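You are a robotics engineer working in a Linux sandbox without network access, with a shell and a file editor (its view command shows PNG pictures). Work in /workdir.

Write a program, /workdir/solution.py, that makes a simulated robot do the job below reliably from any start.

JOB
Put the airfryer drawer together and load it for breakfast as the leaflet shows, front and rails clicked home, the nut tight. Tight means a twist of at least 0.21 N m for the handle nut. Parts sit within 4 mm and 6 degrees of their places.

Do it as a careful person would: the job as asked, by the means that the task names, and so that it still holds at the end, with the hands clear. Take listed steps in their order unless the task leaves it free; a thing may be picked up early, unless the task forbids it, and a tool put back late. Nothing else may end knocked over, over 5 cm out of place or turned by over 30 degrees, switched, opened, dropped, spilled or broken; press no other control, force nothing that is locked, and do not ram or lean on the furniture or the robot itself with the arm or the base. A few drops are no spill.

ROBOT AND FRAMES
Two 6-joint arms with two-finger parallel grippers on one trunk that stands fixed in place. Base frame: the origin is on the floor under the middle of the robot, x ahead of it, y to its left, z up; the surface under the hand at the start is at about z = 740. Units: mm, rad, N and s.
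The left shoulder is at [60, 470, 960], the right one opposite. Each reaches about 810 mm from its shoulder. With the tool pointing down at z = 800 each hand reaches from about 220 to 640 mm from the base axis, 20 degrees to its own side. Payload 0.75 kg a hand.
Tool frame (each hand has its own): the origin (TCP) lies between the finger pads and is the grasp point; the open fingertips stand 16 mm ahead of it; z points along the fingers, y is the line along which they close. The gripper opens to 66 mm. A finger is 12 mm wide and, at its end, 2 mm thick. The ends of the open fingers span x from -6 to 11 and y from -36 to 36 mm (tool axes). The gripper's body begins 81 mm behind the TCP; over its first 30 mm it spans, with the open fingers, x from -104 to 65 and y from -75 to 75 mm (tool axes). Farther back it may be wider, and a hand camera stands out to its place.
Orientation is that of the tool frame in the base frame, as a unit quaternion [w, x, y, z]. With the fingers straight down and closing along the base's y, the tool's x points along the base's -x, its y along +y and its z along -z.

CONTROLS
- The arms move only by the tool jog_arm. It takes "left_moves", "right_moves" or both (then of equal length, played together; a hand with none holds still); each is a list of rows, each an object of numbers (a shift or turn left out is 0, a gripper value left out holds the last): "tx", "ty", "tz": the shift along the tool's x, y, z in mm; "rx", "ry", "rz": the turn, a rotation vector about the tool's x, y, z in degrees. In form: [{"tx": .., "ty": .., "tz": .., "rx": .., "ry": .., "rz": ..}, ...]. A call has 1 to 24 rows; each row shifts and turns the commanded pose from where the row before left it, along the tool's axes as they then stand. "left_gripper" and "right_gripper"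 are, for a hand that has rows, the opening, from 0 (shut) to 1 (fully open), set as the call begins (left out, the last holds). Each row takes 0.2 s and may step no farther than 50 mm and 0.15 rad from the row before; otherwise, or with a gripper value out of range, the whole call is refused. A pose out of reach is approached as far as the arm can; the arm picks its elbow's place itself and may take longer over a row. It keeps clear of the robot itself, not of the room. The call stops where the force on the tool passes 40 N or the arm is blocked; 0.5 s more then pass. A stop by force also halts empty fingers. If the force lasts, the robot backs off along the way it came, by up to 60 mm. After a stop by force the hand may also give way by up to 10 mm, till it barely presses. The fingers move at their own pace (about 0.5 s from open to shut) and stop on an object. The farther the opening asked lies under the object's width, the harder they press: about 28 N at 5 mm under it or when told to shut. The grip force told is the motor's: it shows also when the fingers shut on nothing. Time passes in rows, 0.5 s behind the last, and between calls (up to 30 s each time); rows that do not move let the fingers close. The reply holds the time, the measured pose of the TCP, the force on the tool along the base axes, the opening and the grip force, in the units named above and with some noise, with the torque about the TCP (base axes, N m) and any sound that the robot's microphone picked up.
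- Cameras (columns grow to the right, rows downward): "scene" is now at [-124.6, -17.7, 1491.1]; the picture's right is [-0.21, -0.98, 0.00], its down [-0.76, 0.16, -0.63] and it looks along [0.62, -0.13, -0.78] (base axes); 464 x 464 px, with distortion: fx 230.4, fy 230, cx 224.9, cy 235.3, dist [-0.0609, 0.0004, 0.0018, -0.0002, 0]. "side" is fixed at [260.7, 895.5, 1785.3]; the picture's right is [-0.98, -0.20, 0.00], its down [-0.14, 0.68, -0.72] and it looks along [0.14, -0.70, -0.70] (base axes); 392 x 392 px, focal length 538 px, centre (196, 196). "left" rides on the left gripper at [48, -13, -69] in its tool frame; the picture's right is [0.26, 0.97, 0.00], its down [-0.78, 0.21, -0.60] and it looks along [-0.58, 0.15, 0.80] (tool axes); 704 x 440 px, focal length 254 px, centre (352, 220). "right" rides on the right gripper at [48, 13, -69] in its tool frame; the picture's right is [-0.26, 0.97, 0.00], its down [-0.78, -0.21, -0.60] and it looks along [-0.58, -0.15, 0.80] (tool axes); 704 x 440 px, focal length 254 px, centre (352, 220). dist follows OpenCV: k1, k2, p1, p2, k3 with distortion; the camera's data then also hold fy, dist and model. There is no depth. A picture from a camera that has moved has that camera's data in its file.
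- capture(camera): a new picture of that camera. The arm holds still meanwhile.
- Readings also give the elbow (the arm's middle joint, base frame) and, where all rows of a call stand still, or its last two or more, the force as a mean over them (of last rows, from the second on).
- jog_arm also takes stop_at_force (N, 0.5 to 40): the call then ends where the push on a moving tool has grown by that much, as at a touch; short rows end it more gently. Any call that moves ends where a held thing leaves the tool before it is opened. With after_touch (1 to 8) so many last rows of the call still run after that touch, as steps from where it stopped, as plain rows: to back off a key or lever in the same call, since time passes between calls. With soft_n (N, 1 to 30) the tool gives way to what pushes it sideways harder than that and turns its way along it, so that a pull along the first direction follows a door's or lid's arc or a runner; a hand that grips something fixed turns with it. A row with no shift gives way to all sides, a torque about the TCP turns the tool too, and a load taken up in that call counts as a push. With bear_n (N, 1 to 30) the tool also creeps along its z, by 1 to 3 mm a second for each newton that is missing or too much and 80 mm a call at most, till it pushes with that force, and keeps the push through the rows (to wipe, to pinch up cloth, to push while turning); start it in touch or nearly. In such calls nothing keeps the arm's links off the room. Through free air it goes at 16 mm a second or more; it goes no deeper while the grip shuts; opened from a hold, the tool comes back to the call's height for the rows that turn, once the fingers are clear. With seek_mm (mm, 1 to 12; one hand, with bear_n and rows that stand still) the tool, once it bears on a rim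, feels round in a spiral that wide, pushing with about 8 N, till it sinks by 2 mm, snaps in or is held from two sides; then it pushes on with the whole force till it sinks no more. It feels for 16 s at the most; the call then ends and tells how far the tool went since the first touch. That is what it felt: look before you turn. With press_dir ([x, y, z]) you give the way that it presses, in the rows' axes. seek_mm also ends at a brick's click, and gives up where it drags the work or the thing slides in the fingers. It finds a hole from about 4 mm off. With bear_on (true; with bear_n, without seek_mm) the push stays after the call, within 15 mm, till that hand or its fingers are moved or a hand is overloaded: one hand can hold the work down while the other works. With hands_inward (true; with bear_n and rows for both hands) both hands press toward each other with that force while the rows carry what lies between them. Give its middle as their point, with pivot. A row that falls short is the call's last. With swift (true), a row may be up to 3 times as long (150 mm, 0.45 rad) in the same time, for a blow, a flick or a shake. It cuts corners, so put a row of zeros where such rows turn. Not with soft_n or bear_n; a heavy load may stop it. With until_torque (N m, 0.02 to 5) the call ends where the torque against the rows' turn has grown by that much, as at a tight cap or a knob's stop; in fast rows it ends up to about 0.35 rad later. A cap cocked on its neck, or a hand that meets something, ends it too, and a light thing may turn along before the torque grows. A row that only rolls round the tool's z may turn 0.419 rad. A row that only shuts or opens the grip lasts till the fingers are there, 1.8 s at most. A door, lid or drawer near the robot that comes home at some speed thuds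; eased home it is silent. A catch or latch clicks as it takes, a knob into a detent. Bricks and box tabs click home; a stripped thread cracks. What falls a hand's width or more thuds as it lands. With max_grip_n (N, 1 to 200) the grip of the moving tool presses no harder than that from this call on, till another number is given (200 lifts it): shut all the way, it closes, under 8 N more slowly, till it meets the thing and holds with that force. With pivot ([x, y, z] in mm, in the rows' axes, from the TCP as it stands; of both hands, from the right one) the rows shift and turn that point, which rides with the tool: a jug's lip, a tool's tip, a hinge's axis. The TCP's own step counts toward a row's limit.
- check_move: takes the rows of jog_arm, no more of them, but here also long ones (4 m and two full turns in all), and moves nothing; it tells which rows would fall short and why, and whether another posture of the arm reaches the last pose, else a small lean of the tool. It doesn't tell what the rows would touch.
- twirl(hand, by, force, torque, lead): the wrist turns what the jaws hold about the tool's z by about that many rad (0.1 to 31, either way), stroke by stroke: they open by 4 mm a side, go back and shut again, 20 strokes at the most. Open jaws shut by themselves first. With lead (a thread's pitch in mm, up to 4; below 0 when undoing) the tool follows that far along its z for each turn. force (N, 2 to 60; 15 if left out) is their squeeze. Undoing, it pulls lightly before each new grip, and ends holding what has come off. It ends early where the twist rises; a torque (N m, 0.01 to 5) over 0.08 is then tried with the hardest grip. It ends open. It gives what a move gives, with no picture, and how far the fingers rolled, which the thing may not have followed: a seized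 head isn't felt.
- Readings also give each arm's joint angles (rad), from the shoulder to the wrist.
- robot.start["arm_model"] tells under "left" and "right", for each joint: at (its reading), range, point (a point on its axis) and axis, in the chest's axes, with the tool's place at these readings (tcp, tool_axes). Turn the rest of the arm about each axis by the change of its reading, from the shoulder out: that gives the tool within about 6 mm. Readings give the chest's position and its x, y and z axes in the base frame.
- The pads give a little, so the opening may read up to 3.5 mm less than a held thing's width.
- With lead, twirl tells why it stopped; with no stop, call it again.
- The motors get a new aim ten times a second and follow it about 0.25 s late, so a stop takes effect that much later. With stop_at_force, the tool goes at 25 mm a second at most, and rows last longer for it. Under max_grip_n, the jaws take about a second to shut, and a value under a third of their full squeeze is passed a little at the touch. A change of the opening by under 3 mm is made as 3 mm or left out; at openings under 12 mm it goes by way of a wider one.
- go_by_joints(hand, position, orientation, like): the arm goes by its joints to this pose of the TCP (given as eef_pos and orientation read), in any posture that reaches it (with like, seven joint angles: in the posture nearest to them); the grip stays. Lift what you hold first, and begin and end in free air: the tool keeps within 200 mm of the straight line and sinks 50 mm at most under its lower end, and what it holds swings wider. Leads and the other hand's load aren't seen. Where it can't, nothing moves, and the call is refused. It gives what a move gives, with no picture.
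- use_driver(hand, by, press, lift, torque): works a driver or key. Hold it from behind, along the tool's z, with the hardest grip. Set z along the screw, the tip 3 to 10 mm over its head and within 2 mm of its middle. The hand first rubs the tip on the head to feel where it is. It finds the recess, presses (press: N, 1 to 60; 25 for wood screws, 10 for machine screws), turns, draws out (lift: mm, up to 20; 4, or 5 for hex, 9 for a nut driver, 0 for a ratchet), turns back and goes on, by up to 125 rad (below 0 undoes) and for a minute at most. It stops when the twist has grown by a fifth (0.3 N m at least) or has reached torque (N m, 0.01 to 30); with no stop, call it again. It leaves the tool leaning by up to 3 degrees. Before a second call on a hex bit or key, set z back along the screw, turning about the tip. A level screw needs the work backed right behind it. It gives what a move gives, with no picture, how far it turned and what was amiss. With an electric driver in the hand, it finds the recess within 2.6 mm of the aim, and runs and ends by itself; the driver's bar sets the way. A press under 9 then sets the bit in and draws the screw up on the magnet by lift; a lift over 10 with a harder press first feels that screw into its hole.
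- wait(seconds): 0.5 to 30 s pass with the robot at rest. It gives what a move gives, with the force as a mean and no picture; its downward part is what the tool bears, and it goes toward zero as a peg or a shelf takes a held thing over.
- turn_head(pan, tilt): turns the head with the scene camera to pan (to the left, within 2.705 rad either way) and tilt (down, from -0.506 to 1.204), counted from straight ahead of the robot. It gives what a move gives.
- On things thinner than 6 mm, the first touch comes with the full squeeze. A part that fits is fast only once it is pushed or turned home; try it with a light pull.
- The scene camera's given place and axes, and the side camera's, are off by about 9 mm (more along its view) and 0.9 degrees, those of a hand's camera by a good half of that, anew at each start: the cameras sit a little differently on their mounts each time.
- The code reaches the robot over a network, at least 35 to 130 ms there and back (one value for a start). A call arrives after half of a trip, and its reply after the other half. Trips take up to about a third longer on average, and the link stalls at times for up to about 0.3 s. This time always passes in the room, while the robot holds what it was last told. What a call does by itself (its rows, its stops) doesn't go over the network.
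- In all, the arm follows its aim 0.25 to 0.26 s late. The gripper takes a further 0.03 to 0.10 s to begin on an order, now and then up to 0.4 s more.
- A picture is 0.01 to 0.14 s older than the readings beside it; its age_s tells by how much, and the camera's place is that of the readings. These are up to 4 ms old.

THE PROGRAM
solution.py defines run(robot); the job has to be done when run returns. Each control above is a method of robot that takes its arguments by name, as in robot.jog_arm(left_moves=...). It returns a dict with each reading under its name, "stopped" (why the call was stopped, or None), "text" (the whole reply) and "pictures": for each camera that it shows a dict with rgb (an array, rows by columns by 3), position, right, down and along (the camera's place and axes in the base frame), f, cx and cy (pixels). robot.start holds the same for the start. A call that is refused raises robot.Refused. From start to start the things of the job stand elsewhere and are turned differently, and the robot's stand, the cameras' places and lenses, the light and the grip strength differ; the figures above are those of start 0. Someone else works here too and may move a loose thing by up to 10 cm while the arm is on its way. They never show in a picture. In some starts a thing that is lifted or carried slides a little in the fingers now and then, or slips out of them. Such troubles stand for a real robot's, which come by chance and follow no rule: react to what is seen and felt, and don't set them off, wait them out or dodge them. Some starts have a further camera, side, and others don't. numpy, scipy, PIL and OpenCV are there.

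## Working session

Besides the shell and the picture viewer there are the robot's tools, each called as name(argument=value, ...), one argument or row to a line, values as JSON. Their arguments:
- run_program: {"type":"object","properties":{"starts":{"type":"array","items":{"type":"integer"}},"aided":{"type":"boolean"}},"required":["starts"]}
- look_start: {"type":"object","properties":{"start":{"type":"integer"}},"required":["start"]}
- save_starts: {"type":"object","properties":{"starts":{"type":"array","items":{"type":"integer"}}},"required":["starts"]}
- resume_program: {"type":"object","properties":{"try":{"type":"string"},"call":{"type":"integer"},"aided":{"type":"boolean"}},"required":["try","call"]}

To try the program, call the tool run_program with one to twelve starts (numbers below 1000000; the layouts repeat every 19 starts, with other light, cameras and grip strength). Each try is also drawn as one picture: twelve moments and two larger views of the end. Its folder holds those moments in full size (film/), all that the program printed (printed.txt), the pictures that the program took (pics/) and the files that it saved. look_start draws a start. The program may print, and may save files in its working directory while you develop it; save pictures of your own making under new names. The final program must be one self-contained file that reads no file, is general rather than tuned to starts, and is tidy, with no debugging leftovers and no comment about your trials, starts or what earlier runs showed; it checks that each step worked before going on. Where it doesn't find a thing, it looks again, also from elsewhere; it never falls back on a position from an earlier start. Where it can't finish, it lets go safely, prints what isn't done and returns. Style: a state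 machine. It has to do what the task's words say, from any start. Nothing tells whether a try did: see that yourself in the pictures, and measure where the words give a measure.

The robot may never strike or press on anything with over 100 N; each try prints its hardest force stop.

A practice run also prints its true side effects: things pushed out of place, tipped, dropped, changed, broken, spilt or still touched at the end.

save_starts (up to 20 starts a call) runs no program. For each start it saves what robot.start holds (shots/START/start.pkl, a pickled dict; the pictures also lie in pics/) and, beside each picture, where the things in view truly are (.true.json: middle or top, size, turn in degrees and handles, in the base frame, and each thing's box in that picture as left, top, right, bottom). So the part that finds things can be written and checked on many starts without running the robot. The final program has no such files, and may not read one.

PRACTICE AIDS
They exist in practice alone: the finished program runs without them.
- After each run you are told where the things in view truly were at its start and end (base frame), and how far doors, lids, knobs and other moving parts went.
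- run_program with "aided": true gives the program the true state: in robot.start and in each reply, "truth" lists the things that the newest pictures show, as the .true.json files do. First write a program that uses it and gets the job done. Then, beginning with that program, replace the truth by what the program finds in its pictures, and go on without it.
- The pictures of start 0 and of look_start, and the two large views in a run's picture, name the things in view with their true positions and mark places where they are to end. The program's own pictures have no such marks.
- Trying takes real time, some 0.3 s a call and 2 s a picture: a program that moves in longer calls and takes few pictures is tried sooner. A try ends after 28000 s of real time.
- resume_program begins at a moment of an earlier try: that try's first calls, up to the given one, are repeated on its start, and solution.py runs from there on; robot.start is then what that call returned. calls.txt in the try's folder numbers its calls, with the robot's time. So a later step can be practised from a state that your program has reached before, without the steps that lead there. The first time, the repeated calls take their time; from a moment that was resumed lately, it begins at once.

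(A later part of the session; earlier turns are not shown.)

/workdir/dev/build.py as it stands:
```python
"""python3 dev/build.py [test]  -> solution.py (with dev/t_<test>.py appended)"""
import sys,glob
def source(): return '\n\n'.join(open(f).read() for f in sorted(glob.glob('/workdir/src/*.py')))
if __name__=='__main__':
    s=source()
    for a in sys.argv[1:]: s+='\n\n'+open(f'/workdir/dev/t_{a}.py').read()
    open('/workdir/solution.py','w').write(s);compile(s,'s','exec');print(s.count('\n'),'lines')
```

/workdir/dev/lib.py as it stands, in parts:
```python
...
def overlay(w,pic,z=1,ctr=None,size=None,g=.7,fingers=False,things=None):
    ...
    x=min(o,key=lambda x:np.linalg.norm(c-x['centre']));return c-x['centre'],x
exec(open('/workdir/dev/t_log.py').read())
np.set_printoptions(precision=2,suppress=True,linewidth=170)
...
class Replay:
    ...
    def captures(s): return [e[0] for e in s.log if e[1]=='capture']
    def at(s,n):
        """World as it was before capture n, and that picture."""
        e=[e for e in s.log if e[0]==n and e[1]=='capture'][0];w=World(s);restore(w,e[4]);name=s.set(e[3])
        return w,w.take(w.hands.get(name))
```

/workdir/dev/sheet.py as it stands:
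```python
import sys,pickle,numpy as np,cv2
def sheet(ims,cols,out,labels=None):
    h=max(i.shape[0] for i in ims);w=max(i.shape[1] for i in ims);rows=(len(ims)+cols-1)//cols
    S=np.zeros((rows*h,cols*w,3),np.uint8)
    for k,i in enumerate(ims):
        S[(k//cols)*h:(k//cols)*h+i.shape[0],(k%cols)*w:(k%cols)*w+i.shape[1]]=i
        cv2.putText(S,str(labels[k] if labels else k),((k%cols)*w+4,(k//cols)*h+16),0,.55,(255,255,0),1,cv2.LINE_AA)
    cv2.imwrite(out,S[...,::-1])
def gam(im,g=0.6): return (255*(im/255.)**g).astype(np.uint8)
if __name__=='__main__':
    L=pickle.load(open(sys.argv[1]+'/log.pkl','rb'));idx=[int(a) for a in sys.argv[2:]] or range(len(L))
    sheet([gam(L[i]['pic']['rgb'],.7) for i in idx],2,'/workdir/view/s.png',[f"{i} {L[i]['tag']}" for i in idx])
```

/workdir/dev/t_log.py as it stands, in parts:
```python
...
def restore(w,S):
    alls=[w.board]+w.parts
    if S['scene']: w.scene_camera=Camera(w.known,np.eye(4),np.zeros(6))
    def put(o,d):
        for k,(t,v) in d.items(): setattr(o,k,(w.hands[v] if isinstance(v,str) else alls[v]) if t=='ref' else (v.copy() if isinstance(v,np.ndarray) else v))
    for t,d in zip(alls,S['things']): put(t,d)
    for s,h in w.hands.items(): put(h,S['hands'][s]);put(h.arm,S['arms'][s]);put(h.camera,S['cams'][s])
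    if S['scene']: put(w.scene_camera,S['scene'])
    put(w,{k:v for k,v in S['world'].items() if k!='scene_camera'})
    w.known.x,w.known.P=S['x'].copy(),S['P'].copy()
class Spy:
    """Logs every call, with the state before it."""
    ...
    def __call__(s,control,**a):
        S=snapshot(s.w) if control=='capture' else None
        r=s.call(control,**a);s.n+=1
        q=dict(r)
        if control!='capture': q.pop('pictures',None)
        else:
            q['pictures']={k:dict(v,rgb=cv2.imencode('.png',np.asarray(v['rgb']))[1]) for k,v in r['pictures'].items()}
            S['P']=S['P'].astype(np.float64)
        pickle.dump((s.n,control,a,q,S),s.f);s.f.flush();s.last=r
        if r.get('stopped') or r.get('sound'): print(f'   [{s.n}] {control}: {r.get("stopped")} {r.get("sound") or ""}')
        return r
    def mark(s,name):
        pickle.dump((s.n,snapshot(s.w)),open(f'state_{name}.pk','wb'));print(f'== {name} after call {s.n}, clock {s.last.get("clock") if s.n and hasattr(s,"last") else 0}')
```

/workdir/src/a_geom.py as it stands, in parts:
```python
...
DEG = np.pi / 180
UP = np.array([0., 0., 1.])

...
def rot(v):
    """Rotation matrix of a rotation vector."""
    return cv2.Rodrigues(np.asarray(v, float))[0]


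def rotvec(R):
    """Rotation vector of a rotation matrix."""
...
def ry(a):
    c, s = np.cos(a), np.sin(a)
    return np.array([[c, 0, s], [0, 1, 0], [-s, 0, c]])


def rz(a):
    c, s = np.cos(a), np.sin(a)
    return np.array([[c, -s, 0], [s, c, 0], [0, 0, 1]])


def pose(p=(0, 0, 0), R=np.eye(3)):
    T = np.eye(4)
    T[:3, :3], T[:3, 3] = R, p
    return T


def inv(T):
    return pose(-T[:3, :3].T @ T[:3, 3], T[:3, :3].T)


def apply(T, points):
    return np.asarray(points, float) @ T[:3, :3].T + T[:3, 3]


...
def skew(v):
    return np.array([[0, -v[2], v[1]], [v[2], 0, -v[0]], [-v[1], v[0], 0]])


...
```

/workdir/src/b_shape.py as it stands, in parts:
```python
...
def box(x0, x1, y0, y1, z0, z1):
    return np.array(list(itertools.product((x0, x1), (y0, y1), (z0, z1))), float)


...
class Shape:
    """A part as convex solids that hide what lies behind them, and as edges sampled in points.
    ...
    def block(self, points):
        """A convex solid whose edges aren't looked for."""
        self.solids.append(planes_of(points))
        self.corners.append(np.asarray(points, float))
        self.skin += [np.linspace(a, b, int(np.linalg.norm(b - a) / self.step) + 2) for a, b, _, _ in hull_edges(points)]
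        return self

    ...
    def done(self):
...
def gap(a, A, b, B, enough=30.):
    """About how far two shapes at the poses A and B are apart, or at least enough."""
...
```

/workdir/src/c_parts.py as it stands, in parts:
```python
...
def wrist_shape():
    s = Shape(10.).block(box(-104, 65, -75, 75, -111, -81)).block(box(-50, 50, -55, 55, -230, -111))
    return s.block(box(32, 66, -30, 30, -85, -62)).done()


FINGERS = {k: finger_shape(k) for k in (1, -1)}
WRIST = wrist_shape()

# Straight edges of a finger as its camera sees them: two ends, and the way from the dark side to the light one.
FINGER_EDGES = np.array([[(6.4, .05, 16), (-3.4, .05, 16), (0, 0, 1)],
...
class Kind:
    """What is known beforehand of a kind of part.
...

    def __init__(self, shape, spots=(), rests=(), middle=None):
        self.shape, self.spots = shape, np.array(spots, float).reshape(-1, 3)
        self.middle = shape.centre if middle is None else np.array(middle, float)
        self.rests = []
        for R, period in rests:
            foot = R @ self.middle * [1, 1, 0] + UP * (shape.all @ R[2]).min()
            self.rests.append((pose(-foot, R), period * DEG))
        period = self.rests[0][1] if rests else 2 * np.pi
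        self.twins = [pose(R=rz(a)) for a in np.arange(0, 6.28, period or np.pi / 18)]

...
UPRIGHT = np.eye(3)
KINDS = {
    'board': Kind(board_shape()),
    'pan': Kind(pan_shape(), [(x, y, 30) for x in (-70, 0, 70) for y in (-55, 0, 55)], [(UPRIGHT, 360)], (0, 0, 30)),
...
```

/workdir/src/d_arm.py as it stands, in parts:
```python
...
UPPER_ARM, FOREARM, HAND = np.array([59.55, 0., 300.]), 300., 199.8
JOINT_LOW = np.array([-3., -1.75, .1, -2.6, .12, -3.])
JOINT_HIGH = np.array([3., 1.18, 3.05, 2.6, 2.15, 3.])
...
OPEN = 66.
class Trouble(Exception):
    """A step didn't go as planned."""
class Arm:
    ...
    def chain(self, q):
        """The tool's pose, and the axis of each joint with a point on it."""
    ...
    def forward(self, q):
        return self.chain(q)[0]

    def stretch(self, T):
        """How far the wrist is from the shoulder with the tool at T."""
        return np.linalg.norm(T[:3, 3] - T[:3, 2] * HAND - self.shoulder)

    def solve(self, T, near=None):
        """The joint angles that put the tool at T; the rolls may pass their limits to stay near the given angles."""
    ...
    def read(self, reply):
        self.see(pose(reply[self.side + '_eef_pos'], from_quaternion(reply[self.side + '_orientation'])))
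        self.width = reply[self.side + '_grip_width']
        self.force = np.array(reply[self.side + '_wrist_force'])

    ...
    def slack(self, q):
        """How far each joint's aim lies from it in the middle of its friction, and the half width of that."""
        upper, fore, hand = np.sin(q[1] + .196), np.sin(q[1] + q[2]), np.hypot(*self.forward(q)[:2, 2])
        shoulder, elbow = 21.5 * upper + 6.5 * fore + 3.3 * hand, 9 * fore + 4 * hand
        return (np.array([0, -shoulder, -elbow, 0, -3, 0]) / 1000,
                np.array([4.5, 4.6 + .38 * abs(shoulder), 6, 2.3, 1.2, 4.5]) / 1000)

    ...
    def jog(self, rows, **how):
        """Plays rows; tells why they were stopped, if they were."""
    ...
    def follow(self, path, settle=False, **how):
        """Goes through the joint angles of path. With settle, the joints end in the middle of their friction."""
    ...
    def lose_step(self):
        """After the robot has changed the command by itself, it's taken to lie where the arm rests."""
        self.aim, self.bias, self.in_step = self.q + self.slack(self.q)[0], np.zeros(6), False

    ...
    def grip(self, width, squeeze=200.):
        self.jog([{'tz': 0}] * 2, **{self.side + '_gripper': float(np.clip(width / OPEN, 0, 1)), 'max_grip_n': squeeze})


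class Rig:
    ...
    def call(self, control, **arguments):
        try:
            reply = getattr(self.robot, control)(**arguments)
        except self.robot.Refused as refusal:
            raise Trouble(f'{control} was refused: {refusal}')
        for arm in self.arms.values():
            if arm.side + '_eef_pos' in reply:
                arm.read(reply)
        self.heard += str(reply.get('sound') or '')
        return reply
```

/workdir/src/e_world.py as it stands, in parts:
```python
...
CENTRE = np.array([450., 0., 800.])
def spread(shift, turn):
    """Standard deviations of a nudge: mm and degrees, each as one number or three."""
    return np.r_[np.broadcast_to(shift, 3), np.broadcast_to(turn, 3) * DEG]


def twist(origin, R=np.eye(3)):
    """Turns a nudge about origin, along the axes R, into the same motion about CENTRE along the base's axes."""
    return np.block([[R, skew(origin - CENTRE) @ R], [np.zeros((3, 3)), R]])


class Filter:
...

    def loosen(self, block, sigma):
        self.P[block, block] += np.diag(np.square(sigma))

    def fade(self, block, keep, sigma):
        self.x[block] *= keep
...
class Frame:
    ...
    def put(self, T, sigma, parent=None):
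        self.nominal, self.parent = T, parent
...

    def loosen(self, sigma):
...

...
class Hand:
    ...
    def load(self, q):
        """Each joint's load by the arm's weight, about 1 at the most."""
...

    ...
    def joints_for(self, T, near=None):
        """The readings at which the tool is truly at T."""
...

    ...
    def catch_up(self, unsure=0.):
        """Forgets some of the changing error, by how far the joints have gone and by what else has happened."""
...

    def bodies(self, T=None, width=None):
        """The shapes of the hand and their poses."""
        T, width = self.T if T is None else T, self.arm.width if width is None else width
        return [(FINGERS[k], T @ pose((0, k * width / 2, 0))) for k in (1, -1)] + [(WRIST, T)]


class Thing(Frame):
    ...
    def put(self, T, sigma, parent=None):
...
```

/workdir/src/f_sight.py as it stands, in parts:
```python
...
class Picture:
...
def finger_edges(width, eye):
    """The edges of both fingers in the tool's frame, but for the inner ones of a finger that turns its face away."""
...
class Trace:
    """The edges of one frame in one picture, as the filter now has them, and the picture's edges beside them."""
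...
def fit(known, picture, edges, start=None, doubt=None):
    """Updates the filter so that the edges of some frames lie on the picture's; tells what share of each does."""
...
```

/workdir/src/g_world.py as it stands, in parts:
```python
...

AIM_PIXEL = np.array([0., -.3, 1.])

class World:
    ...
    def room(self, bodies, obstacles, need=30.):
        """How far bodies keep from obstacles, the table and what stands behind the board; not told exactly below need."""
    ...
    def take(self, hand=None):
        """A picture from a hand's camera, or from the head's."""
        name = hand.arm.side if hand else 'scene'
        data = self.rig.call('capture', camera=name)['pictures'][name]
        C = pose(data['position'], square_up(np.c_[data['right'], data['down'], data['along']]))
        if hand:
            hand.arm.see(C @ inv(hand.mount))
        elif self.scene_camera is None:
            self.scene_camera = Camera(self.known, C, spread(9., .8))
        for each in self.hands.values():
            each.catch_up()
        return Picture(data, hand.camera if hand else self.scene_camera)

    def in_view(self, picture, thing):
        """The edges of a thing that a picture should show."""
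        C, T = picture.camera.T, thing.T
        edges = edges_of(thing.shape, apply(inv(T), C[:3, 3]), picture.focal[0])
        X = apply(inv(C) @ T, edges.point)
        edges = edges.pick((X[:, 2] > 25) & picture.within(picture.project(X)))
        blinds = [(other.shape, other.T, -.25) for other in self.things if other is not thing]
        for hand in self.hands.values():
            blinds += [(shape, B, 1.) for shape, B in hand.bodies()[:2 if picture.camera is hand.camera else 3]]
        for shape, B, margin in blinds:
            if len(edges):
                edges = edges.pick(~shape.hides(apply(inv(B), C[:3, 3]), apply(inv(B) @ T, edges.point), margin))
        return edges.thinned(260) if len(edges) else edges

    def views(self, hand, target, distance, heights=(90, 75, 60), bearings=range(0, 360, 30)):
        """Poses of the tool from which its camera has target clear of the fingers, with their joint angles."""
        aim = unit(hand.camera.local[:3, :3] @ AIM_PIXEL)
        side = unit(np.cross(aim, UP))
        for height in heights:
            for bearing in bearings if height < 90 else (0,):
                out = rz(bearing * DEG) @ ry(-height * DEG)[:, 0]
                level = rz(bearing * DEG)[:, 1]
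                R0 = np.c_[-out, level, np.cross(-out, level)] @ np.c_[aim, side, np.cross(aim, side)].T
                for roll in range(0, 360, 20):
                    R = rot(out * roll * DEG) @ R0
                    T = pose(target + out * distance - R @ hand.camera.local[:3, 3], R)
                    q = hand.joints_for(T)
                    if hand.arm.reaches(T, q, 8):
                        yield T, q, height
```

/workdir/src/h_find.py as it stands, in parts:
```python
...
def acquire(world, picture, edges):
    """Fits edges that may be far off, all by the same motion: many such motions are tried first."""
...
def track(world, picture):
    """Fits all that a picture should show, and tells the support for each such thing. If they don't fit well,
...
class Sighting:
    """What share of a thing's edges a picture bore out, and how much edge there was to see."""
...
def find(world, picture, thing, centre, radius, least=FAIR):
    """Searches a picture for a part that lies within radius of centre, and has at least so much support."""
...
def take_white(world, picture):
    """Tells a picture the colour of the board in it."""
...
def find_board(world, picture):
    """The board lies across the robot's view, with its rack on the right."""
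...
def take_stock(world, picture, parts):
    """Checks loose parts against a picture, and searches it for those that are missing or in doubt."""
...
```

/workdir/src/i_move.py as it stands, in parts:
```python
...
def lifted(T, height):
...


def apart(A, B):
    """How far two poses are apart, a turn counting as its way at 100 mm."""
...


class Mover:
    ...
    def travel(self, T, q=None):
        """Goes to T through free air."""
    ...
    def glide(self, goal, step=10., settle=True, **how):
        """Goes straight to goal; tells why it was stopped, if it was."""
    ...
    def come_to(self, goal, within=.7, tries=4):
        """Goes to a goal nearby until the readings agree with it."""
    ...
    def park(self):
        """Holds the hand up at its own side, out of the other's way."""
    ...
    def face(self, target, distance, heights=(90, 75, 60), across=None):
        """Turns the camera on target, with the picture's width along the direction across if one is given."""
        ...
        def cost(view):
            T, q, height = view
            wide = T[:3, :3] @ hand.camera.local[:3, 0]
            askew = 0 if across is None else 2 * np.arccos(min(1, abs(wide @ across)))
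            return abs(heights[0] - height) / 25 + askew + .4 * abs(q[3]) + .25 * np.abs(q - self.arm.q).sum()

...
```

```bash
cd /workdir; python3 - <<'E'
p='/workdir/src/e_world.py';s=open(p).read()
s=s.replace('''    def loosen(self, block, sigma):
        self.P[block, block] += np.diag(np.square(sigma))
''','''    def loosen(self, block, sigma):
        """sigma holds standard deviations, or is a matrix with one independent error in each column."""
        self.P[block, block] += sigma @ sigma.T if np.ndim(sigma) == 2 else np.diag(np.square(sigma))
''')
s=s.replace('''def twist(origin''','''def hinged(sigma, lever):
    """The errors of a pose whose origin lies at lever from the point about which it may have turned."""
    return np.block([[np.eye(3), -skew(lever)], [np.zeros((3, 3)), np.eye(3)]]) * sigma


def twist(origin''')
open(p,'w').write(s)
p='/workdir/src/f_sight.py';s=open(p).read()
open(p,'w').write(s)
E
cat > src/j_grasp.py <<'E'
# ---------------------------------------------------------------- ways to hold the parts

PAD = np.array([1.5, 0., 10.])
X, Y = np.eye(3)[:2]


class Grasp:
    """The tool's pose in a part's frame, with the pads on point and closing along across."""

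    def __init__(self, point, across, tilt, width, spare, cost=0., squeeze=200.):
        along = rot(across * tilt * DEG) @ -UP
        R = np.c_[np.cross(across, along), across, along]
        self.T, self.point = pose(point - R @ PAD, R), np.array(point, float)
        self.width, self.opening, self.squeeze = width, min(OPEN, width + spare), squeeze
        self.tilt, self.cost = tilt, cost + (tilt / 40) ** 2


def pinches(points, directions, width, spare, most=50, cost=lambda point: 0., **how):
    return [Grasp(point, k * across, tilt, width, spare, cost(point), **how) for point in points for across in directions
            for k in (1, -1) for tilt in range(-most, most + 1, 10)]


AROUND = [rz(a * DEG) @ X for a in range(0, 180, 15)]
GRASPS = {
    'front': pinches([(0, y, 77) for y in (0, -25, 25)], [X], 19.6, 14, cost=lambda point: abs(point[1]) / 30),
    'handle': pinches([(32, 0, 9.5)], [Y], 24.4, 16),
    'nut': pinches([(0, 0, 10)], AROUND, 29.4, 16),
    'plate': pinches([(0, 0, 39)], [X], 7.8, 20) + pinches([(0, 0, 39)], [Y], 29.2, 18, cost=lambda point: .3),
    'mould': pinches([(0, 0, 37)], AROUND, 45., 21),
    'rail': pinches([(x, 0, 11) for x in (0, -40, 40)], [Y], 11., 16, cost=lambda point: abs(point[0]) / 40),
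    'spit': pinches([(0, y, 0) for y in (0, -20, 20)], [X], 22., 10, cost=lambda point: abs(point[1]) / 20, squeeze=4.)}


def strain(hand, T):
    """How awkward it is for a hand to be at T, or None if it can't."""
    q = hand.joints_for(T)
    stretch = hand.arm.stretch(hand.arm.forward(q))
    if hand.arm.stretch(T) > 620 or stretch > 594 or np.any(q < JOINT_LOW + .1) or np.any(q > JOINT_HIGH - .1):
        return None
    return (max(0, stretch - 540) / 50) ** 2 + (q[3] / 1.5) ** 2 + (q[5] / 3) ** 4 + (max(0, .6 - q[4]) / .3) ** 2


def backed(T, way):
    return T @ pose((0, 0, -way))


def choose(world, part, targets, hands, rise):
    """The easiest way for one hand to take a part from where it lies and to lower it onto one of the targets."""
    options = []
    for hand in hands:
        for grasp in GRASPS[part.kind.name]:
            here = strain(hand, part.T @ grasp.T)
            if here is not None:
                for target in targets:
                    there = [strain(hand, lifted(target, h) @ grasp.T) for h in (0, rise)]
                    if None not in there:
                        options.append((grasp.cost + .5 * here + there[0], len(options), hand, grasp, target))
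    for cost, _, hand, grasp, target in sorted(options):
        bodies = [(thing.shape, thing.T) for thing in world.things]
        if all(world.room(hand.bodies(backed(part.T @ grasp.T, way), grasp.opening), bodies, 1.) >= 1. for way in (0, 25)):
            bodies = [(thing.shape, target if thing is part else thing.T) for thing in world.things]
            if world.room(hand.bodies(target @ grasp.T, grasp.width + 6), bodies, .5) >= .5:
                return cost, hand, grasp, target
    return None
E
cat > src/k_hands.py <<'E'
# ---------------------------------------------------------------- taking and setting down

class Worker(Mover):
    """A hand that takes parts and sets them down, watching them through its camera."""

    grasp = None

    def look(self):
        self.picture = self.world.take(self.hand)
        self.seen = track(self.world, self.picture)
        return self.seen

    def spot(self, part):
        """Makes sure of a loose part before the hand."""
        self.look()
        take_white(self.world, self.picture)
        if not find(self.world, self.picture, part, part.middle, 20):
            raise Trouble(f'the {part.name} is not where it was')

    def pick(self, part, grasp):
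        hand, arm = self.hand, self.arm
        arm.grip(grasp.opening)
        self.travel(backed(part.T @ grasp.T, 85))
        self.spot(part)
        self.glide(backed(part.T @ grasp.T, 25))
        self.look()
        self.come_to(backed(part.T @ grasp.T, 20), 1.)
        self.glide(part.T @ grasp.T, 5.)
        self.come_to(part.T @ grasp.T, 1.2, 2)
        arm.grip(0, grasp.squeeze)
        if abs(arm.width - grasp.width + 1) > 4:
            raise Trouble(f'the fingers did not get the {part.name}')
        self.take_hold(part, grasp)
        self.glide(lifted(hand.T, 30), 6.)
        hand.catch_up(.1)
        self.look()

    def take_hold(self, part, grasp):
        """The pads have centred the part and turned it square to them."""
        local = inv(self.hand.T) @ part.T
        point, across = apply(local, grasp.point), local[:3, :3] @ grasp.T[:3, 1]
        R = rot(np.cross(across, Y)) @ local[:3, :3]
        local = pose(point * [1, 0, 1] - R @ grasp.point, R)
        part.put(local, hinged(spread((1.5, .4, 1.5), (2., 3., 1.)), local[:3, 3] - point * [1, 0, 1]), self.hand)
        self.hand.held, self.grasp = part, grasp

    def tool_for(self, T):
        return T @ inv(self.hand.held.local)

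    def line_up(self, target, within=.8, tries=4):
        """Brings the held part to a pose that is told anew after each look."""
        for _ in range(tries):
            self.come_to(self.tool_for(target()), .7 * within, 3)
            self.look()
            if apart(self.hand.held.T, target()) < within:
                return True
        return False

    def let_go(self, parent=None, sigma=spread(1.5, 1.5), spare=10.):
        part = self.hand.held
        T = part.T
        self.arm.grip(self.grasp.width + spare)
        part.put(T if parent is None else inv(parent.T) @ T, sigma, parent)
        self.hand.held = None
        self.hand.catch_up(.1)
E
python3 - <<'E'
p='/workdir/src/c_parts.py';s=open(p).read()
s=s.replace("    def __init__(self, shape, spots=(), rests=(), middle=None):\n        self.shape,","    def __init__(self, name, shape, spots=(), rests=(), middle=None):\n        self.name, self.shape,").replace("self.spots = shape, np.array(spots","self.spots = name, shape, np.array(spots")
import re
a=s.index("KINDS = {");b=s[a:]
b=re.sub(r"'(\w+)': Kind\(",r"Kind('\1', ",b).replace("KINDS = {\n","KINDS = {kind.name: kind for kind in (\n").rstrip()[:-1]+")}\n"
open(p,'w').write(s[:a]+b)
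p='/workdir/src/j_grasp.py';s=open(p).read()
s=s.replace("X, Y = np.eye(3)[:2]\n","").replace("[X]","[EX]").replace("[Y]","[EY]").replace("@ X for","@ EX for")
open(p,'w').write(s)
p='/workdir/src/k_hands.py';s=open(p).read()
s=s.replace("across, Y)","across, EY)");open(p,'w').write(s)
p='/workdir/src/a_geom.py';s=open(p).read()
s=s.replace("UP = np.array([0., 0., 1.])","EX, EY, UP = np.eye(3)");open(p,'w').write(s)
p='/workdir/src/d_arm.py';s=open(p).read()
s=s.replace("self.jog([{'tz': 0}] * 2, **","self.jog([{'tz': 0}], **");open(p,'w').write(s)
E
cat >> dev/t_log.py <<'E'
def rel(a,b):
    T=inv(b)@a;return f'{T[:3,3]} rot{rotvec(T[:3,:3])/DEG}'
def shares(m): return ' '.join(f'{t.name.split()[-1]}:{v.share:.2f}/{v.amount:.0f}' for t,v in m.seen.items() if v.amount>25 or t is m.hand.held)
def begin(robot,state=None):
    w=World(robot);M={s:Worker(w,h) for s,h in w.hands.items()};n=0
    if state:
        n,S=pickle.load(open(state,'rb'));restore(w,S)
        for a in w.rig.arms.values(): a.read(robot.start)
    spy=Spy(w,n)
    if state: return w,M,spy
    for m in M.values(): m.park()
    for m in M.values():
        h=m.hand
        for n,width in enumerate((30,66)):
            m.arm.grip(width)
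            pic=w.take(h);e={h:finger_edges(h.arm.width,h.camera.local[:3,3])}
            sup=acquire(w,pic,e) if n==0 else fit(w.known,pic,e)
    pic=w.take();find_board(w,pic);take_stock(w,pic,[w.pan,w.front,w.nut]+w.moulds+w.spits)
    for m in M.values():
        k=m.arm.sign
        for x,y,d in((130,-10,460),(330,-20,340),(90,-90,330),(90,90,360)):
            B=w.board.T
            if m.face(apply(B,(k*x,y,10)),d,heights=(90,78,66,54),across=B[:3,0]): take_stock(w,w.take(m.hand),w.parts)
        m.park()
    print('missing',[t.name for t in w.parts if not t.found]);spy.mark('survey')
    return w,M,spy
E
cat > dev/t_front.py <<'E'
def run(robot):
    w,M,spy=begin(robot)
    seat=lambda:w.pan.T@pose((107.5,0,10))
    cost,h,g,_=choose(w,w.front,[seat()],w.hands.values(),40);m=M[h.arm.side];print(cost,h.arm.side,g.tilt,g.point)
    m.pick(w.front,g);print('width',m.arm.width,shares(m),rel(w.front.T@g.T,h.T));spy.mark('held')
    m.travel(m.tool_for(lifted(seat(),45)));m.look();print(shares(m),rel(w.front.T,seat()))
    print(m.line_up(lambda:lifted(seat(),32)),shares(m),rel(w.front.T,seat()));spy.mark('over')
    for z in (22,12,6,2,-2):
        st=m.glide(m.tool_for(lifted(seat(),z)),3.,settle=False);m.look();print(z,st,m.arm.force,shares(m),rel(w.front.T,seat()),'|',rel(w.front.T@g.T,h.T))
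    spy.mark('down')
    print(spy.last['text'])
E
python3 dev/build.py log front
```

```text
1604 lines
```

run_program(
  starts=[0],
  aided=true,
)

```text
start 0: the program ran to its end; ended at 129 s after 63 calls; force stops 0; side effects: fry front is still touched; fry pot is still touched; picture: runs/013_start0/film.png
truly, at the start (base frame, mm): fryer pan middle [495.0, -111.0, 789.0], turned -90.0 degrees; drawer handle middle [365.0, -280.0, 757.0], turned -90.0 degrees; crisper plate middle [535.0, 117.0, 773.0], turned -19.0 degrees; teal egg mould middle [280.0, 211.0, 768.0], turned -127.0 degrees; orange egg mould middle [352.0, 76.0, 768.0], turned -170.0 degrees; orange egg mould middle [360.0, 167.0, 768.0], turned 88.0 degrees; teal egg mould middle [411.0, 311.0, 768.0], turned 70.0 degrees; sausage spit middle [436.0, -404.0, 763.0], turned -90.0 degrees; sausage spit middle [436.0, -444.0, 763.0], turned -90.0 degrees; sausage spit middle [436.0, -484.0, 763.0], turned -90.0 degrees; sausage spit middle [436.0, -524.0, 763.0], turned -90.0 degrees; drawer front middle [500.0, -304.0, 790.0], turned -90.0 degrees; handle nut middle [308.0, -280.0, 755.0], turned -90.0 degrees; notched rail middle [365.0, -100.0, 761.0], turned -90.0 degrees; notched rail middle [322.0, -116.0, 753.0], turned 82.0 degrees; white kitchen board middle [440.0, -120.0, 755.0], turned -90.0 degrees
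truly, at the end (base frame, mm): fryer pan middle [495.0, -111.0, 789.0], turned -90.0 degrees; drawer handle middle [365.0, -280.0, 757.0], turned -90.0 degrees; crisper plate middle [535.0, 117.0, 773.0], turned -19.0 degrees; teal egg mould middle [280.0, 211.0, 768.0], turned -127.0 degrees; orange egg mould middle [352.0, 76.0, 768.0], turned -170.0 degrees; orange egg mould middle [360.0, 167.0, 768.0], turned 88.0 degrees; teal egg mould middle [411.0, 311.0, 768.0], turned 70.0 degrees; sausage spit middle [436.0, -404.0, 763.0], turned -90.0 degrees; sausage spit middle [436.0, -444.0, 763.0], turned -90.0 degrees; sausage spit middle [436.0, -484.0, 763.0], turned -90.0 degrees; sausage spit middle [436.0, -524.0, 763.0], turned -90.0 degrees; drawer front middle [496.0, -219.0, 824.0], turned -90.0 degrees; handle nut middle [308.0, -280.0, 755.0], turned -90.0 degrees; notched rail middle [365.0, -100.0, 761.0], turned -90.0 degrees; notched rail middle [322.0, -116.0, 753.0], turned 82.0 degrees; white kitchen board middle [440.0, -120.0, 755.0], turned -90.0 degrees
missing []
== survey after call 33, clock 89.7
0.001020900702427704 right 0 [ 0.  0. 77.]
width 19.6 pan:0.65/55 front:0.73/94 spit:0.82/38 spit:0.82/34 [ 0.1 -0.   0.1] rot[ 1.6  0.  -0.2]
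== held after call 47, clock None
front:0.75/99 spit:0.81/28 [ 0.8 -3.1 45. ] rot[-0.5 -0.5  0. ]
True front:0.74/99 spit:0.80/25 [ 0.2  0.1 32.7] rot[-0.  -0.  -0.1]
== over after call 53, clock None
22 None [1.8 0.8 3.7] front:0.74/99 [-0.1  1.6 25.4] rot[ 0.4  0.1 -0.1] | [0.1 0.  0.1] rot[ 1.6  0.1 -0.2]
12 None [-4.7 -3.  14.1] front:0.65/99 [-1.1  2.8 24.4] rot[ 0.7  0.4 -0. ] | [ 0.1  0.  -0. ] rot[ 1.5  0.2 -0.2]
6 None [-6.4 -3.3 25.6] front:0.67/99 [-2.4  3.2 23.9] rot[1.  0.6 0.2] | [0.1 0.  0. ] rot[ 1.5  0.2 -0.2]
2 None [-7.5 -4.9 32. ] front:0.59/77 [-4.5  4.  23.6] rot[1.3 0.8 0.3] | [0.1 0.1 0. ] rot[ 1.5  0.2 -0.2]
-2 None [-9.9 -4.1 36.6] front:0.53/77 [-5.2  5.5 19.7] rot[1.6 1.  0.2] | [ 0.2  0.1 -0.1] rot[ 1.6  0.2 -0.2]
== down after call 63, clock None
taken
```

```bash
cd /workdir/dev; cat > show.py <<'E'
"""show.py tag n n ... : pictures with the state after tracking them (-b: before)"""
from lib import *
a=[x for x in sys.argv[2:] if not x.startswith('-')];R=Replay(sys.argv[1]);C=R.captures();ims=[];lab=[]
if not a: print(C);sys.exit()
for n in map(int,a):
    n=max(c for c in C if c<=n);w,p=R.at(n)
    if '-b' not in sys.argv: seen=track(w,p);print(n,' '.join(f'{t.name}:{v.share:.2f}/{v.amount:.0f}' for t,v in seen.items()))
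    ims.append(gam(p.rgb,.6) if '-r' in sys.argv else overlay(w,p,1.,g=.6));lab.append(n)
sheet(ims,2,'/workdir/view/s.png',lab)
E
python3 show.py 013_start0 38 40 47 49 53 63
```

```text
38 board:0.85/14 pan:0.62/50 front:0.82/85 spit:0.82/37 spit:0.81/32 spit:0.72/15 spit:0.81/23
38 board:0.85/14 pan:0.62/50 front:0.82/85 spit:0.82/37 spit:0.81/32 spit:0.72/15 spit:0.81/23
47 board:0.85/9 pan:0.65/55 front:0.73/94 spit:0.82/38 spit:0.82/34 spit:0.73/16 spit:0.82/25
49 board:0.85/12 pan:0.85/8 front:0.75/99 spit:0.81/28 spit:0.82/19 spit:0.75/12
53 board:0.85/10 pan:0.85/7 front:0.74/99 spit:0.80/25 spit:0.80/16 spit:0.78/9
63 board:0.86/7 front:0.53/77 spit:0.81/19 spit:0.73/11
```

View /workdir/view/s.png

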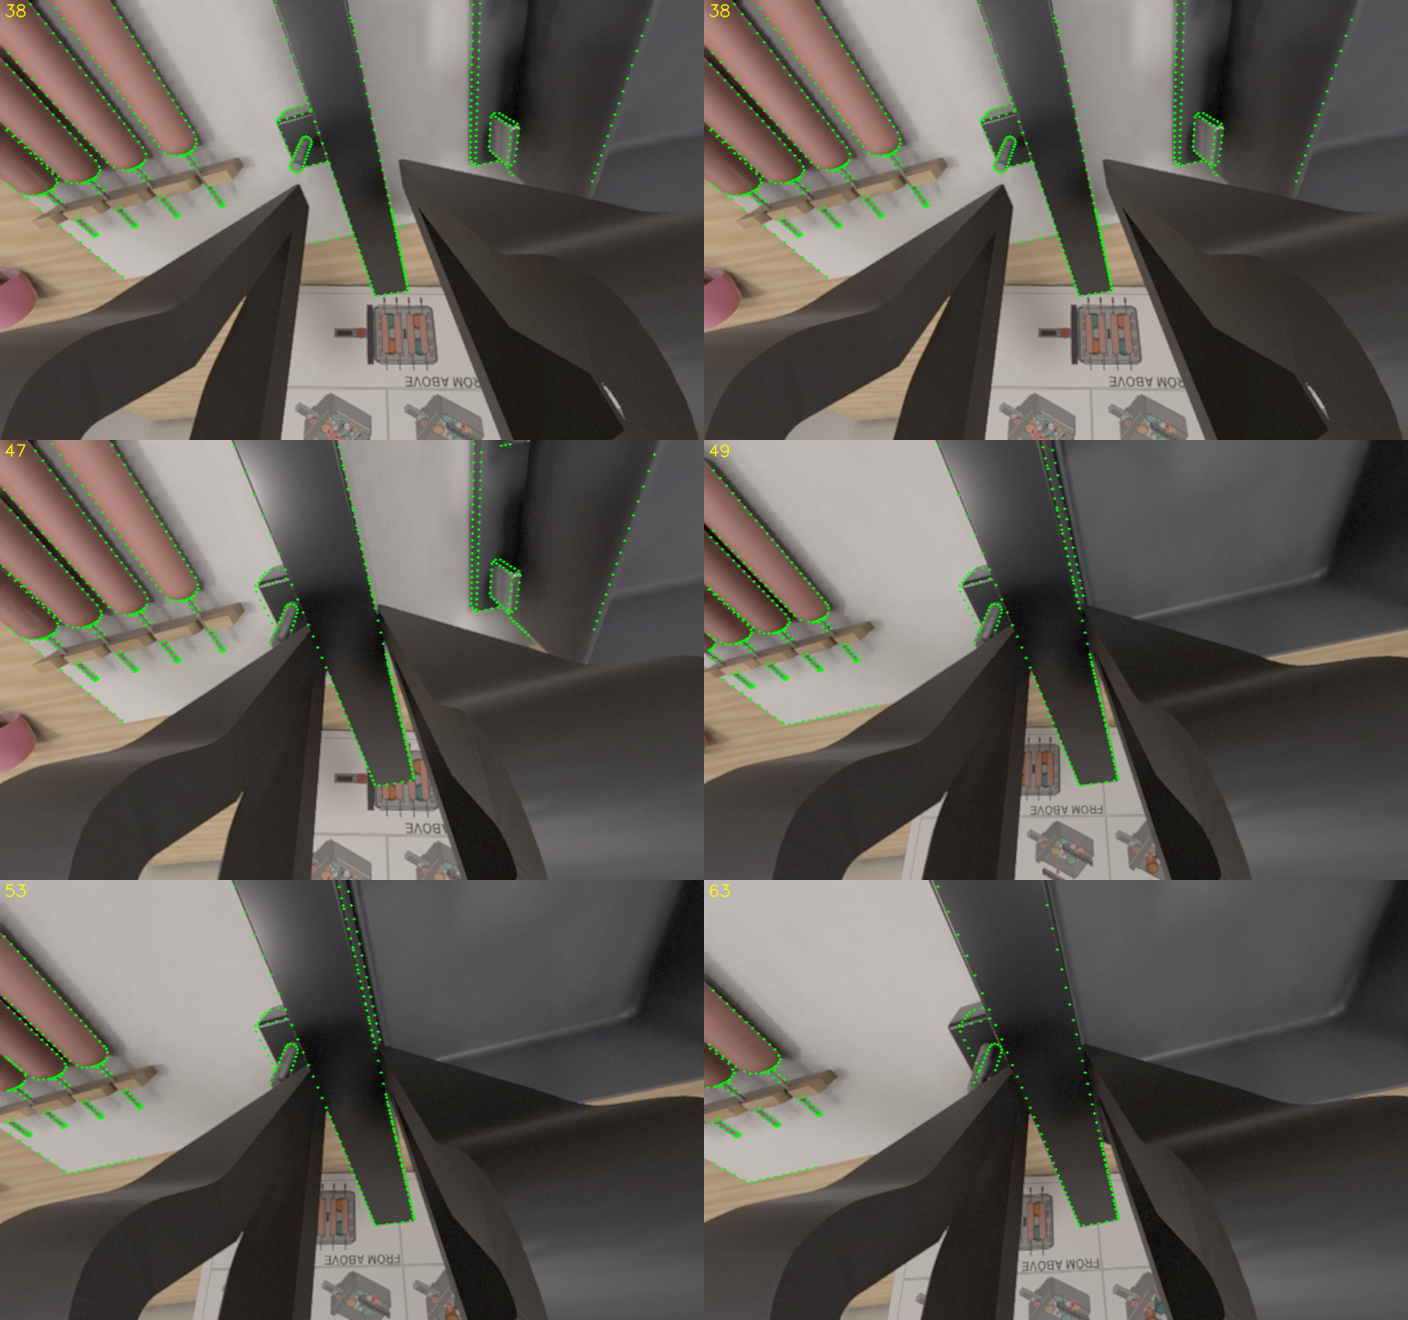

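```bash
cd /workdir; python3 - <<'E'
p='/workdir/src/c_parts.py';s=open(p).read()
s=s.replace("WRIST = wrist_shape()\n","WRIST = wrist_shape()\nFOREARM_SHAPE = Shape(25.).block(box(-38, 38, -38, 38, -30, 320)).done()\n")
open(p,'w').write(s)
p='/workdir/src/d_arm.py';s=open(p).read()
s=s.replace('''    def stretch(self, T):''','''    def forearm(self, T):
        q = self.solve(T)
        return pose(self.shoulder + rz(q[0]) @ ry(q[1]) @ UPPER_ARM, rz(q[0]) @ ry(q[1] + q[2]))

    def stretch(self, T):''')
open(p,'w').write(s)
p='/workdir/src/e_world.py';s=open(p).read()
s=s.replace("for k in (1, -1)] + [(WRIST, T)]","for k in (1, -1)] + [(WRIST, T), (FOREARM_SHAPE, self.arm.forearm(T))]")
open(p,'w').write(s)
p='/workdir/src/g_world.py';s=open(p).read()
s=s.replace("is hand.camera else 3]","is hand.camera else 4]").replace("np.array([0., -.3, 1.])","np.array([0., -.38, 1.])")
s=s.replace("bearings=range(0, 360, 30)):","rolls=range(0, 360, 20)):").replace("for bearing in bearings if","for bearing in range(0, 360, 30) if").replace("for roll in range(0, 360, 20):","for roll in rolls:")
s=s.replace("yield T, q, height","yield T, q, (height, bearing)")
s=s.replace("        return Picture(data, hand.camera if hand else self.scene_camera)","        camera = hand.camera if hand else self.scene_camera\n        camera.picture = Picture(data, camera)\n        return camera.picture")
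open(p,'w').write(s)
p='/workdir/src/h_find.py';s=open(p).read()
s=s.replace("is hand.camera else 3]","is hand.camera else 4]")
open(p,'w').write(s)
p='/workdir/src/i_move.py';s=open(p).read()
s=s.replace("            T, q, height = view\n","            T, q, (height, _) = view\n")
s+='''
    def watch(self, part, base, distance=240.):
        """Puts the camera where it can best tell how a part stands to the one that is to take it."""
        world, hand, now = self.world, self.hand, self.arm.q
        obstacles, other = world.obstacles(hand=hand), world.other(hand).bodies()
        views, options = world.views(hand, (part.middle + base.middle) / 2, distance, (30, 45, 60), range(0, 360, 45)), {}
        for T, q, way in sorted(views, key=lambda view: np.abs(view[1] - now).sum() + 2 * abs(view[1][3])):
            if way not in options and world.room(hand.bodies(T), obstacles, 25) >= 25 and world.apart(hand.bodies(T), other) > 70:
                self.arm.q = q
                options[way] = (np.log(vagueness(world, hand.camera.picture, part, base)) + .05 * np.abs(q - now).sum(), T, q)
                self.arm.q = now
        if not options:
            raise Trouble(f'the {self.arm.side} camera finds no place to watch from')
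        self.travel(*min(options.values(), key=lambda option: option[0])[1:])


def vagueness(world, picture, part, base):
    """About how far off a picture from its camera's present place would leave the part's foot, sideways of base."""
    at = np.c_[np.eye(3), -skew(part.T[:3, 3] - CENTRE)][:2]
    total = 0
    for thing in (part, base):
        about = np.linalg.inv(twist(thing.middle))
        H = about.T @ np.diag(spread(2., 1.) ** -2.) @ about
        edges = world.in_view(picture, thing)
        if len(edges):
            J = Trace(picture, thing, edges).J
            H += J.T @ (J * edges.weight[:, None]) / (1 + edges.weight.sum() / 60)
        total += np.trace(at @ np.linalg.solve(H, at.T))
    return np.sqrt(total)
'''
s=s.replace("world.apart(hand.bodies(T), other) > 70","least_gap(hand.bodies(T), other, 70) >= 70")
open(p,'w').write(s)
p='/workdir/src/b_shape.py';s=open(p).read()
s+='''

def least_gap(bodies, others, enough):
    return min(gap(*one, *other, enough) for one in bodies for other in others)
'''
open(p,'w').write(s)
p='/workdir/src/k_hands.py';s=open(p).read()
s=s.replace('''            self.look()
            if apart(self.hand.held.T''','''            self.look_both()
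            if apart(self.hand.held.T''')
s=s.replace('''    def spot(self''','''    def look_both(self):
        self.mate.look()
        self.look()

    def doubt_hold(self, share=1.):
        """After a touch, the held part may have moved in the fingers."""
        part = self.hand.held
        part.loosen(share * hinged(spread((1., .3, 1.), (2., 3., 1.)), part.local[:3, 3] - PAD))
        self.hand.catch_up(.15 * share)

    def spot(self''')
s=s.replace("    grasp = None\n","    grasp = mate = None\n")
open(p,'w').write(s)
p='/workdir/dev/t_log.py';s=open(p).read()
s=s.replace("    spy=Spy(w,n)\n    if state: return w,M,spy\n","""    spy=Spy(w,n);M['left'].mate,M['right'].mate=M['right'],M['left']
    for t in w.parts: t.best=Sighting(.8,50) if state else None
    if state:
        for m in M.values(): m.hand.camera.picture=Picture(dict(rgb=np.zeros((440,704,3),np.uint8),f=254.,cx=352,cy=220),m.hand.camera)
        return w,M,spy
""")
s=s.replace("    w.known.x,w.known.P=S['x'].copy(),S['P'].copy()","    w.known.x,w.known.P=S['x'].copy(),S['P'].copy()\n    for t in w.parts: t.best=t.best or Sighting(.8,50)")
open(p,'w').write(s)
E
cat > dev/t_front.py <<'E'
def run(robot):
    w,M,spy=begin(robot,'/workdir/runs/013_start0/state_held.pk')
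    seat=lambda:w.pan.T@pose((107.5,0,10));m=M['right'];h=m.hand;m.grasp=g=[g for g in GRASPS['front'] if g.tilt==0 and g.point[1]==0][0]
    m.travel(m.tool_for(lifted(seat(),45)));m.look();print(shares(m),rel(w.front.T,seat()))
    t=time.time();m.mate.watch(w.front,w.pan);print('watch',time.time()-t);m.mate.look();print(shares(m.mate),rel(w.front.T,seat()))
    for k in range(5):
        e=m.come_to(m.tool_for(lifted(seat(),44)),.6,3);a=rel(w.front.T,seat());m.glide(m.tool_for(lifted(seat(),32)),3.,settle=k%2==0);print(k,round(e,1),a,'->',rel(w.front.T,seat()))
    print(m.line_up(lambda:lifted(seat(),29)),shares(m),rel(w.front.T,seat()));spy.mark('over')
    r=w.rig.call('jog_arm',right_moves=[{'tz':0}]*6,bear_n=15,seek_mm=4);m.arm.lose_step();print(r['text'][:600],list(r))
    m.doubt_hold();m.look_both();print(m.arm.force,shares(m.mate),shares(m),rel(w.front.T,seat()));spy.mark('down')
E
python3 dev/build.py log front
```

```text
1657 lines
```

resume_program(
  try="013_start0",
  call=47,
  aided=true,
)

```text
start 0: the program ran to its end; ended at 180 s after 46 calls; force stops 0; side effects: fry front is still touched; picture: runs/014_start0/film.png
truly, at the start (base frame, mm): fryer pan middle [495.0, -111.0, 789.0], turned -90.0 degrees; drawer handle middle [365.0, -280.0, 757.0], turned -90.0 degrees; crisper plate middle [535.0, 117.0, 773.0], turned -19.0 degrees; teal egg mould middle [280.0, 211.0, 768.0], turned -127.0 degrees; orange egg mould middle [352.0, 76.0, 768.0], turned -170.0 degrees; orange egg mould middle [360.0, 167.0, 768.0], turned 88.0 degrees; teal egg mould middle [411.0, 311.0, 768.0], turned 70.0 degrees; sausage spit middle [436.0, -404.0, 763.0], turned -90.0 degrees; sausage spit middle [436.0, -444.0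, 763.0], turned -90.0 degrees; sausage spit middle [436.0, -484.0, 763.0], turned -90.0 degrees; sausage spit middle [436.0, -524.0, 763.0], turned -90.0 degrees; drawer front middle [500.0, -304.0, 790.0], turned -90.0 degrees; handle nut middle [308.0, -280.0, 755.0], turned -90.0 degrees; notched rail middle [365.0, -100.0, 761.0], turned -90.0 degrees; notched rail middle [322.0, -116.0, 753.0], turned 82.0 degrees; white kitchen board middle [440.0, -120.0, 755.0], turned -90.0 degrees
truly, at the end (base frame, mm): fryer pan middle [495.0, -111.0, 789.0], turned -90.0 degrees; drawer handle middle [365.0, -280.0, 757.0], turned -90.0 degrees; crisper plate middle [535.0, 117.0, 773.0], turned -19.0 degrees; teal egg mould middle [280.0, 211.0, 768.0], turned -127.0 degrees; orange egg mould middle [352.0, 76.0, 768.0], turned -170.0 degrees; orange egg mould middle [360.0, 167.0, 768.0], turned 88.0 degrees; teal egg mould middle [411.0, 311.0, 768.0], turned 70.0 degrees; sausage spit middle [436.0, -404.0, 763.0], turned -90.0 degrees; sausage spit middle [436.0, -444.0, 763.0], turned -90.0 degrees; sausage spit middle [436.0, -484.0, 763.0], turned -90.0 degrees; sausage spit middle [436.0, -524.0, 763.0], turned -90.0 degrees; drawer front middle [495.0, -221.0, 800.0], turned -90.0 degrees; handle nut middle [308.0, -280.0, 755.0], turned -90.0 degrees; notched rail middle [365.0, -100.0, 761.0], turned -90.0 degrees; notched rail middle [322.0, -116.0, 753.0], turned 82.0 degrees; white kitchen board middle [440.0, -120.0, 755.0], turned -90.0 degrees
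front:0.74/99 spit:0.81/27 [ 0.9 -2.6 45.5] rot[-0.4 -0.5  0.2]
watch 4.517514705657959
pan:0.82/85 plate:0.78/32 handle:0.81/32 rail:0.79/49 [ 0.4 -1.9 46.5] rot[-0.3 -0.4  0.1]
0 1.1 [ 0.5  1.2 44.6] rot[ 0.3 -0.1  0. ] -> [-0.4  2.1 33.8] rot[0.3 0.2 0.1]
1 0.6 [ 0.6 -0.1 44. ] rot[-0.1 -0.2  0.3] -> [-0.4  0.2 34. ] rot[ 0.   0.1 -0.2]
2 0.7 [-0.1  0.9 44.1] rot[ 0.2  0.  -0.1] -> [ 0.6 -0.1 31.7] rot[ 0.  -0.1  0.2]
3 0.4 [ 0.4  0.3 44.2] rot[ 0.  -0.1  0.1] -> [-0.3  2.2 33.7] rot[ 0.4  0.1 -0.1]
4 0.5 [ 0.2 -0.6 44. ] rot[-0.1 -0.1 -0.1] -> [-0.6  2.4 34.1] rot[0.4 0.2 0.2]
False front:0.74/99 [ 2.4  0.2 26.8] rot[-0. -0.  0.]
== over after call 90, clock None
   [91] jog_arm: stopped in row 6 (right hand): it sank and bears again, or is held from two sides; the commanded pose is now the measured one 
clock: 179.7
left_eef_pos: [433.7, -33.6, 904.3]
left_orientation: [0.203, 0.7, -0.512, 0.454]
left_wrist_force: [0.4, 0.1, -0.3]
left_mean force: [0.12, 0.04, -0.2]
left_wrist_torque: [-0.01, 0.0, -0.01]
left_grip_width: 66.1
left_grip_force: 0.0
left_joint angles: [0.887, 0.572, 0.0, 1.62, 2.119, 0.166, 0.721]
left_elbow: [194.0, 305.1, 1179.9]
right_eef_pos: [499.2, -206.6, 844.3]
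right_orientation: [0.011, -0.017, 0.999, 0.03]
right_wrist_force: [3.6, 2.4, 2.5]
right_mean force: [0.34, -0.59, 8.19]
right_wrist_torque: [-0.26, -0.2, 0.02]
right_grip_width: 19.6
right_grip_force: 27.7
right_ ['stopped', 'text', 'clock', 'left_eef_pos', 'left_orientation', 'left_wrist_force', 'left_mean force', 'left_wrist_torque', 'left_grip_width', 'left_grip_force', 'left_joint angles', 'left_elbow', 'right_eef_pos', 'right_orientation', 'right_wrist_force', 'right_mean force', 'right_wrist_torque', 'right_grip_width', 'right_grip_force', 'right_joint angles', 'right_elbow', "right joints allow a turn about the tool's z of", 'the right tool went since the first touch', 'chest position', 'chest axes', 'head pan, tilt', 'heard', 'stopped in row 6 (right hand)', 'truth', 'pictures']
[3.6 2.4 2.5] pan:0.81/84 front:0.86/35 plate:0.76/31 spit:0.78/27 handle:0.80/32 rail:0.80/44 front:0.76/81 [ 0.9  0.3 -0.5] rot[-0.  -0.5 -0.1]
== down after call 93, clock None
```

```bash
cd /workdir; sed -i "s/reply.get('sound')/reply.get('heard')/" src/d_arm.py; sed -i "s/r.get('sound')/r.get('heard')/; s/r.get(\"sound\")/r.get(\"heard\")/" dev/t_log.py
cat > dev/t_servo.py <<'E'
def run(robot):
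    w,M,spy=begin(robot,'/workdir/runs/013_start0/state_held.pk')
    m=M['right'];h=m.hand;a=m.arm;rng=np.random.default_rng(1);L=[]
    m.grasp=g=[g for g in GRASPS['front'] if g.tilt==0 and g.point[1]==0][0]
    for P,tilt in(((480,-220,930),0),((560,-160,940),30)):
        T0=pose(P,rot(np.array([-.55,.83,0])*-tilt*DEG)@h.T[:3,:3]);m.travel(T0);m.come_to(T0)
        for k in range(36):
            q=a.q.copy();T,axes,pts=a.chain(q);p=T[:3,3];J=np.cross(axes[:3],p-pts[:3]).T
            if k%3==0: goal=a.forward(h.joints_for(T0))[:3,3]+rng.normal(size=3)*2
            q0=a.q.copy();aim0=a.aim.copy();q[:3]+=np.linalg.solve(J,goal-p);b=a.bias.copy()
            a.follow([q],settle=k<18);L.append((q0,q,a.q.copy(),aim0,a.aim.copy(),b,a.slack(q),goal-a.forward(a.q)[:3,3]))
    pickle.dump(L,open('servo.pk','wb'))
E
python3 dev/build.py log servo; cd dev; python3 -c "
from lib import *
for e in load('014_start0'):
    if 'heard' in e[3]: print(e[0],repr(e[3]['heard']),e[3].get('the right tool went since the first touch'))"
```

```text
1659 lines
91 'snap' [-3.8, 0.4, -26.4]
```

resume_program(
  try="013_start0",
  call=47,
)

```text
start 0: the program ran to its end; ended at 205 s after 82 calls; force stops 0; side effects: fry front is still touched; picture: runs/015_start0/film.png
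truly, at the start (base frame, mm): fryer pan middle [495.0, -111.0, 789.0], turned -90.0 degrees; drawer handle middle [365.0, -280.0, 757.0], turned -90.0 degrees; crisper plate middle [535.0, 117.0, 773.0], turned -19.0 degrees; teal egg mould middle [280.0, 211.0, 768.0], turned -127.0 degrees; orange egg mould middle [352.0, 76.0, 768.0], turned -170.0 degrees; orange egg mould middle [360.0, 167.0, 768.0], turned 88.0 degrees; teal egg mould middle [411.0, 311.0, 768.0], turned 70.0 degrees; sausage spit middle [436.0, -404.0, 763.0], turned -90.0 degrees; sausage spit middle [436.0, -444.0, 763.0], turned -90.0 degrees; sausage spit middle [436.0, -484.0, 763.0], turned -90.0 degrees; sausage spit middle [436.0, -524.0, 763.0], turned -90.0 degrees; drawer front middle [500.0, -304.0, 790.0], turned -90.0 degrees; handle nut middle [308.0, -280.0, 755.0], turned -90.0 degrees; notched rail middle [365.0, -100.0, 761.0], turned -90.0 degrees; notched rail middle [322.0, -116.0, 753.0], turned 82.0 degrees; white kitchen board middle [440.0, -120.0, 755.0], turned -90.0 degrees
truly, at the end (base frame, mm): fryer pan middle [495.0, -111.0, 789.0], turned -90.0 degrees; drawer handle middle [365.0, -280.0, 757.0], turned -90.0 degrees; crisper plate middle [535.0, 117.0, 773.0], turned -19.0 degrees; teal egg mould middle [280.0, 211.0, 768.0], turned -127.0 degrees; orange egg mould middle [352.0, 76.0, 768.0], turned -170.0 degrees; orange egg mould middle [360.0, 167.0, 768.0], turned 88.0 degrees; teal egg mould middle [411.0, 311.0, 768.0], turned 70.0 degrees; sausage spit middle [436.0, -404.0, 763.0], turned -90.0 degrees; sausage spit middle [436.0, -444.0, 763.0], turned -90.0 degrees; sausage spit middle [436.0, -484.0, 763.0], turned -90.0 degrees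; sausage spit middle [436.0, -524.0, 763.0], turned -90.0 degrees; drawer front middle [554.0, -165.0, 891.0], turned -86.0 degrees; handle nut middle [308.0, -280.0, 755.0], turned -90.0 degrees; notched rail middle [365.0, -100.0, 761.0], turned -90.0 degrees; notched rail middle [322.0, -116.0, 753.0], turned 82.0 degrees; white kitchen board middle [440.0, -120.0, 755.0], turned -90.0 degrees
```

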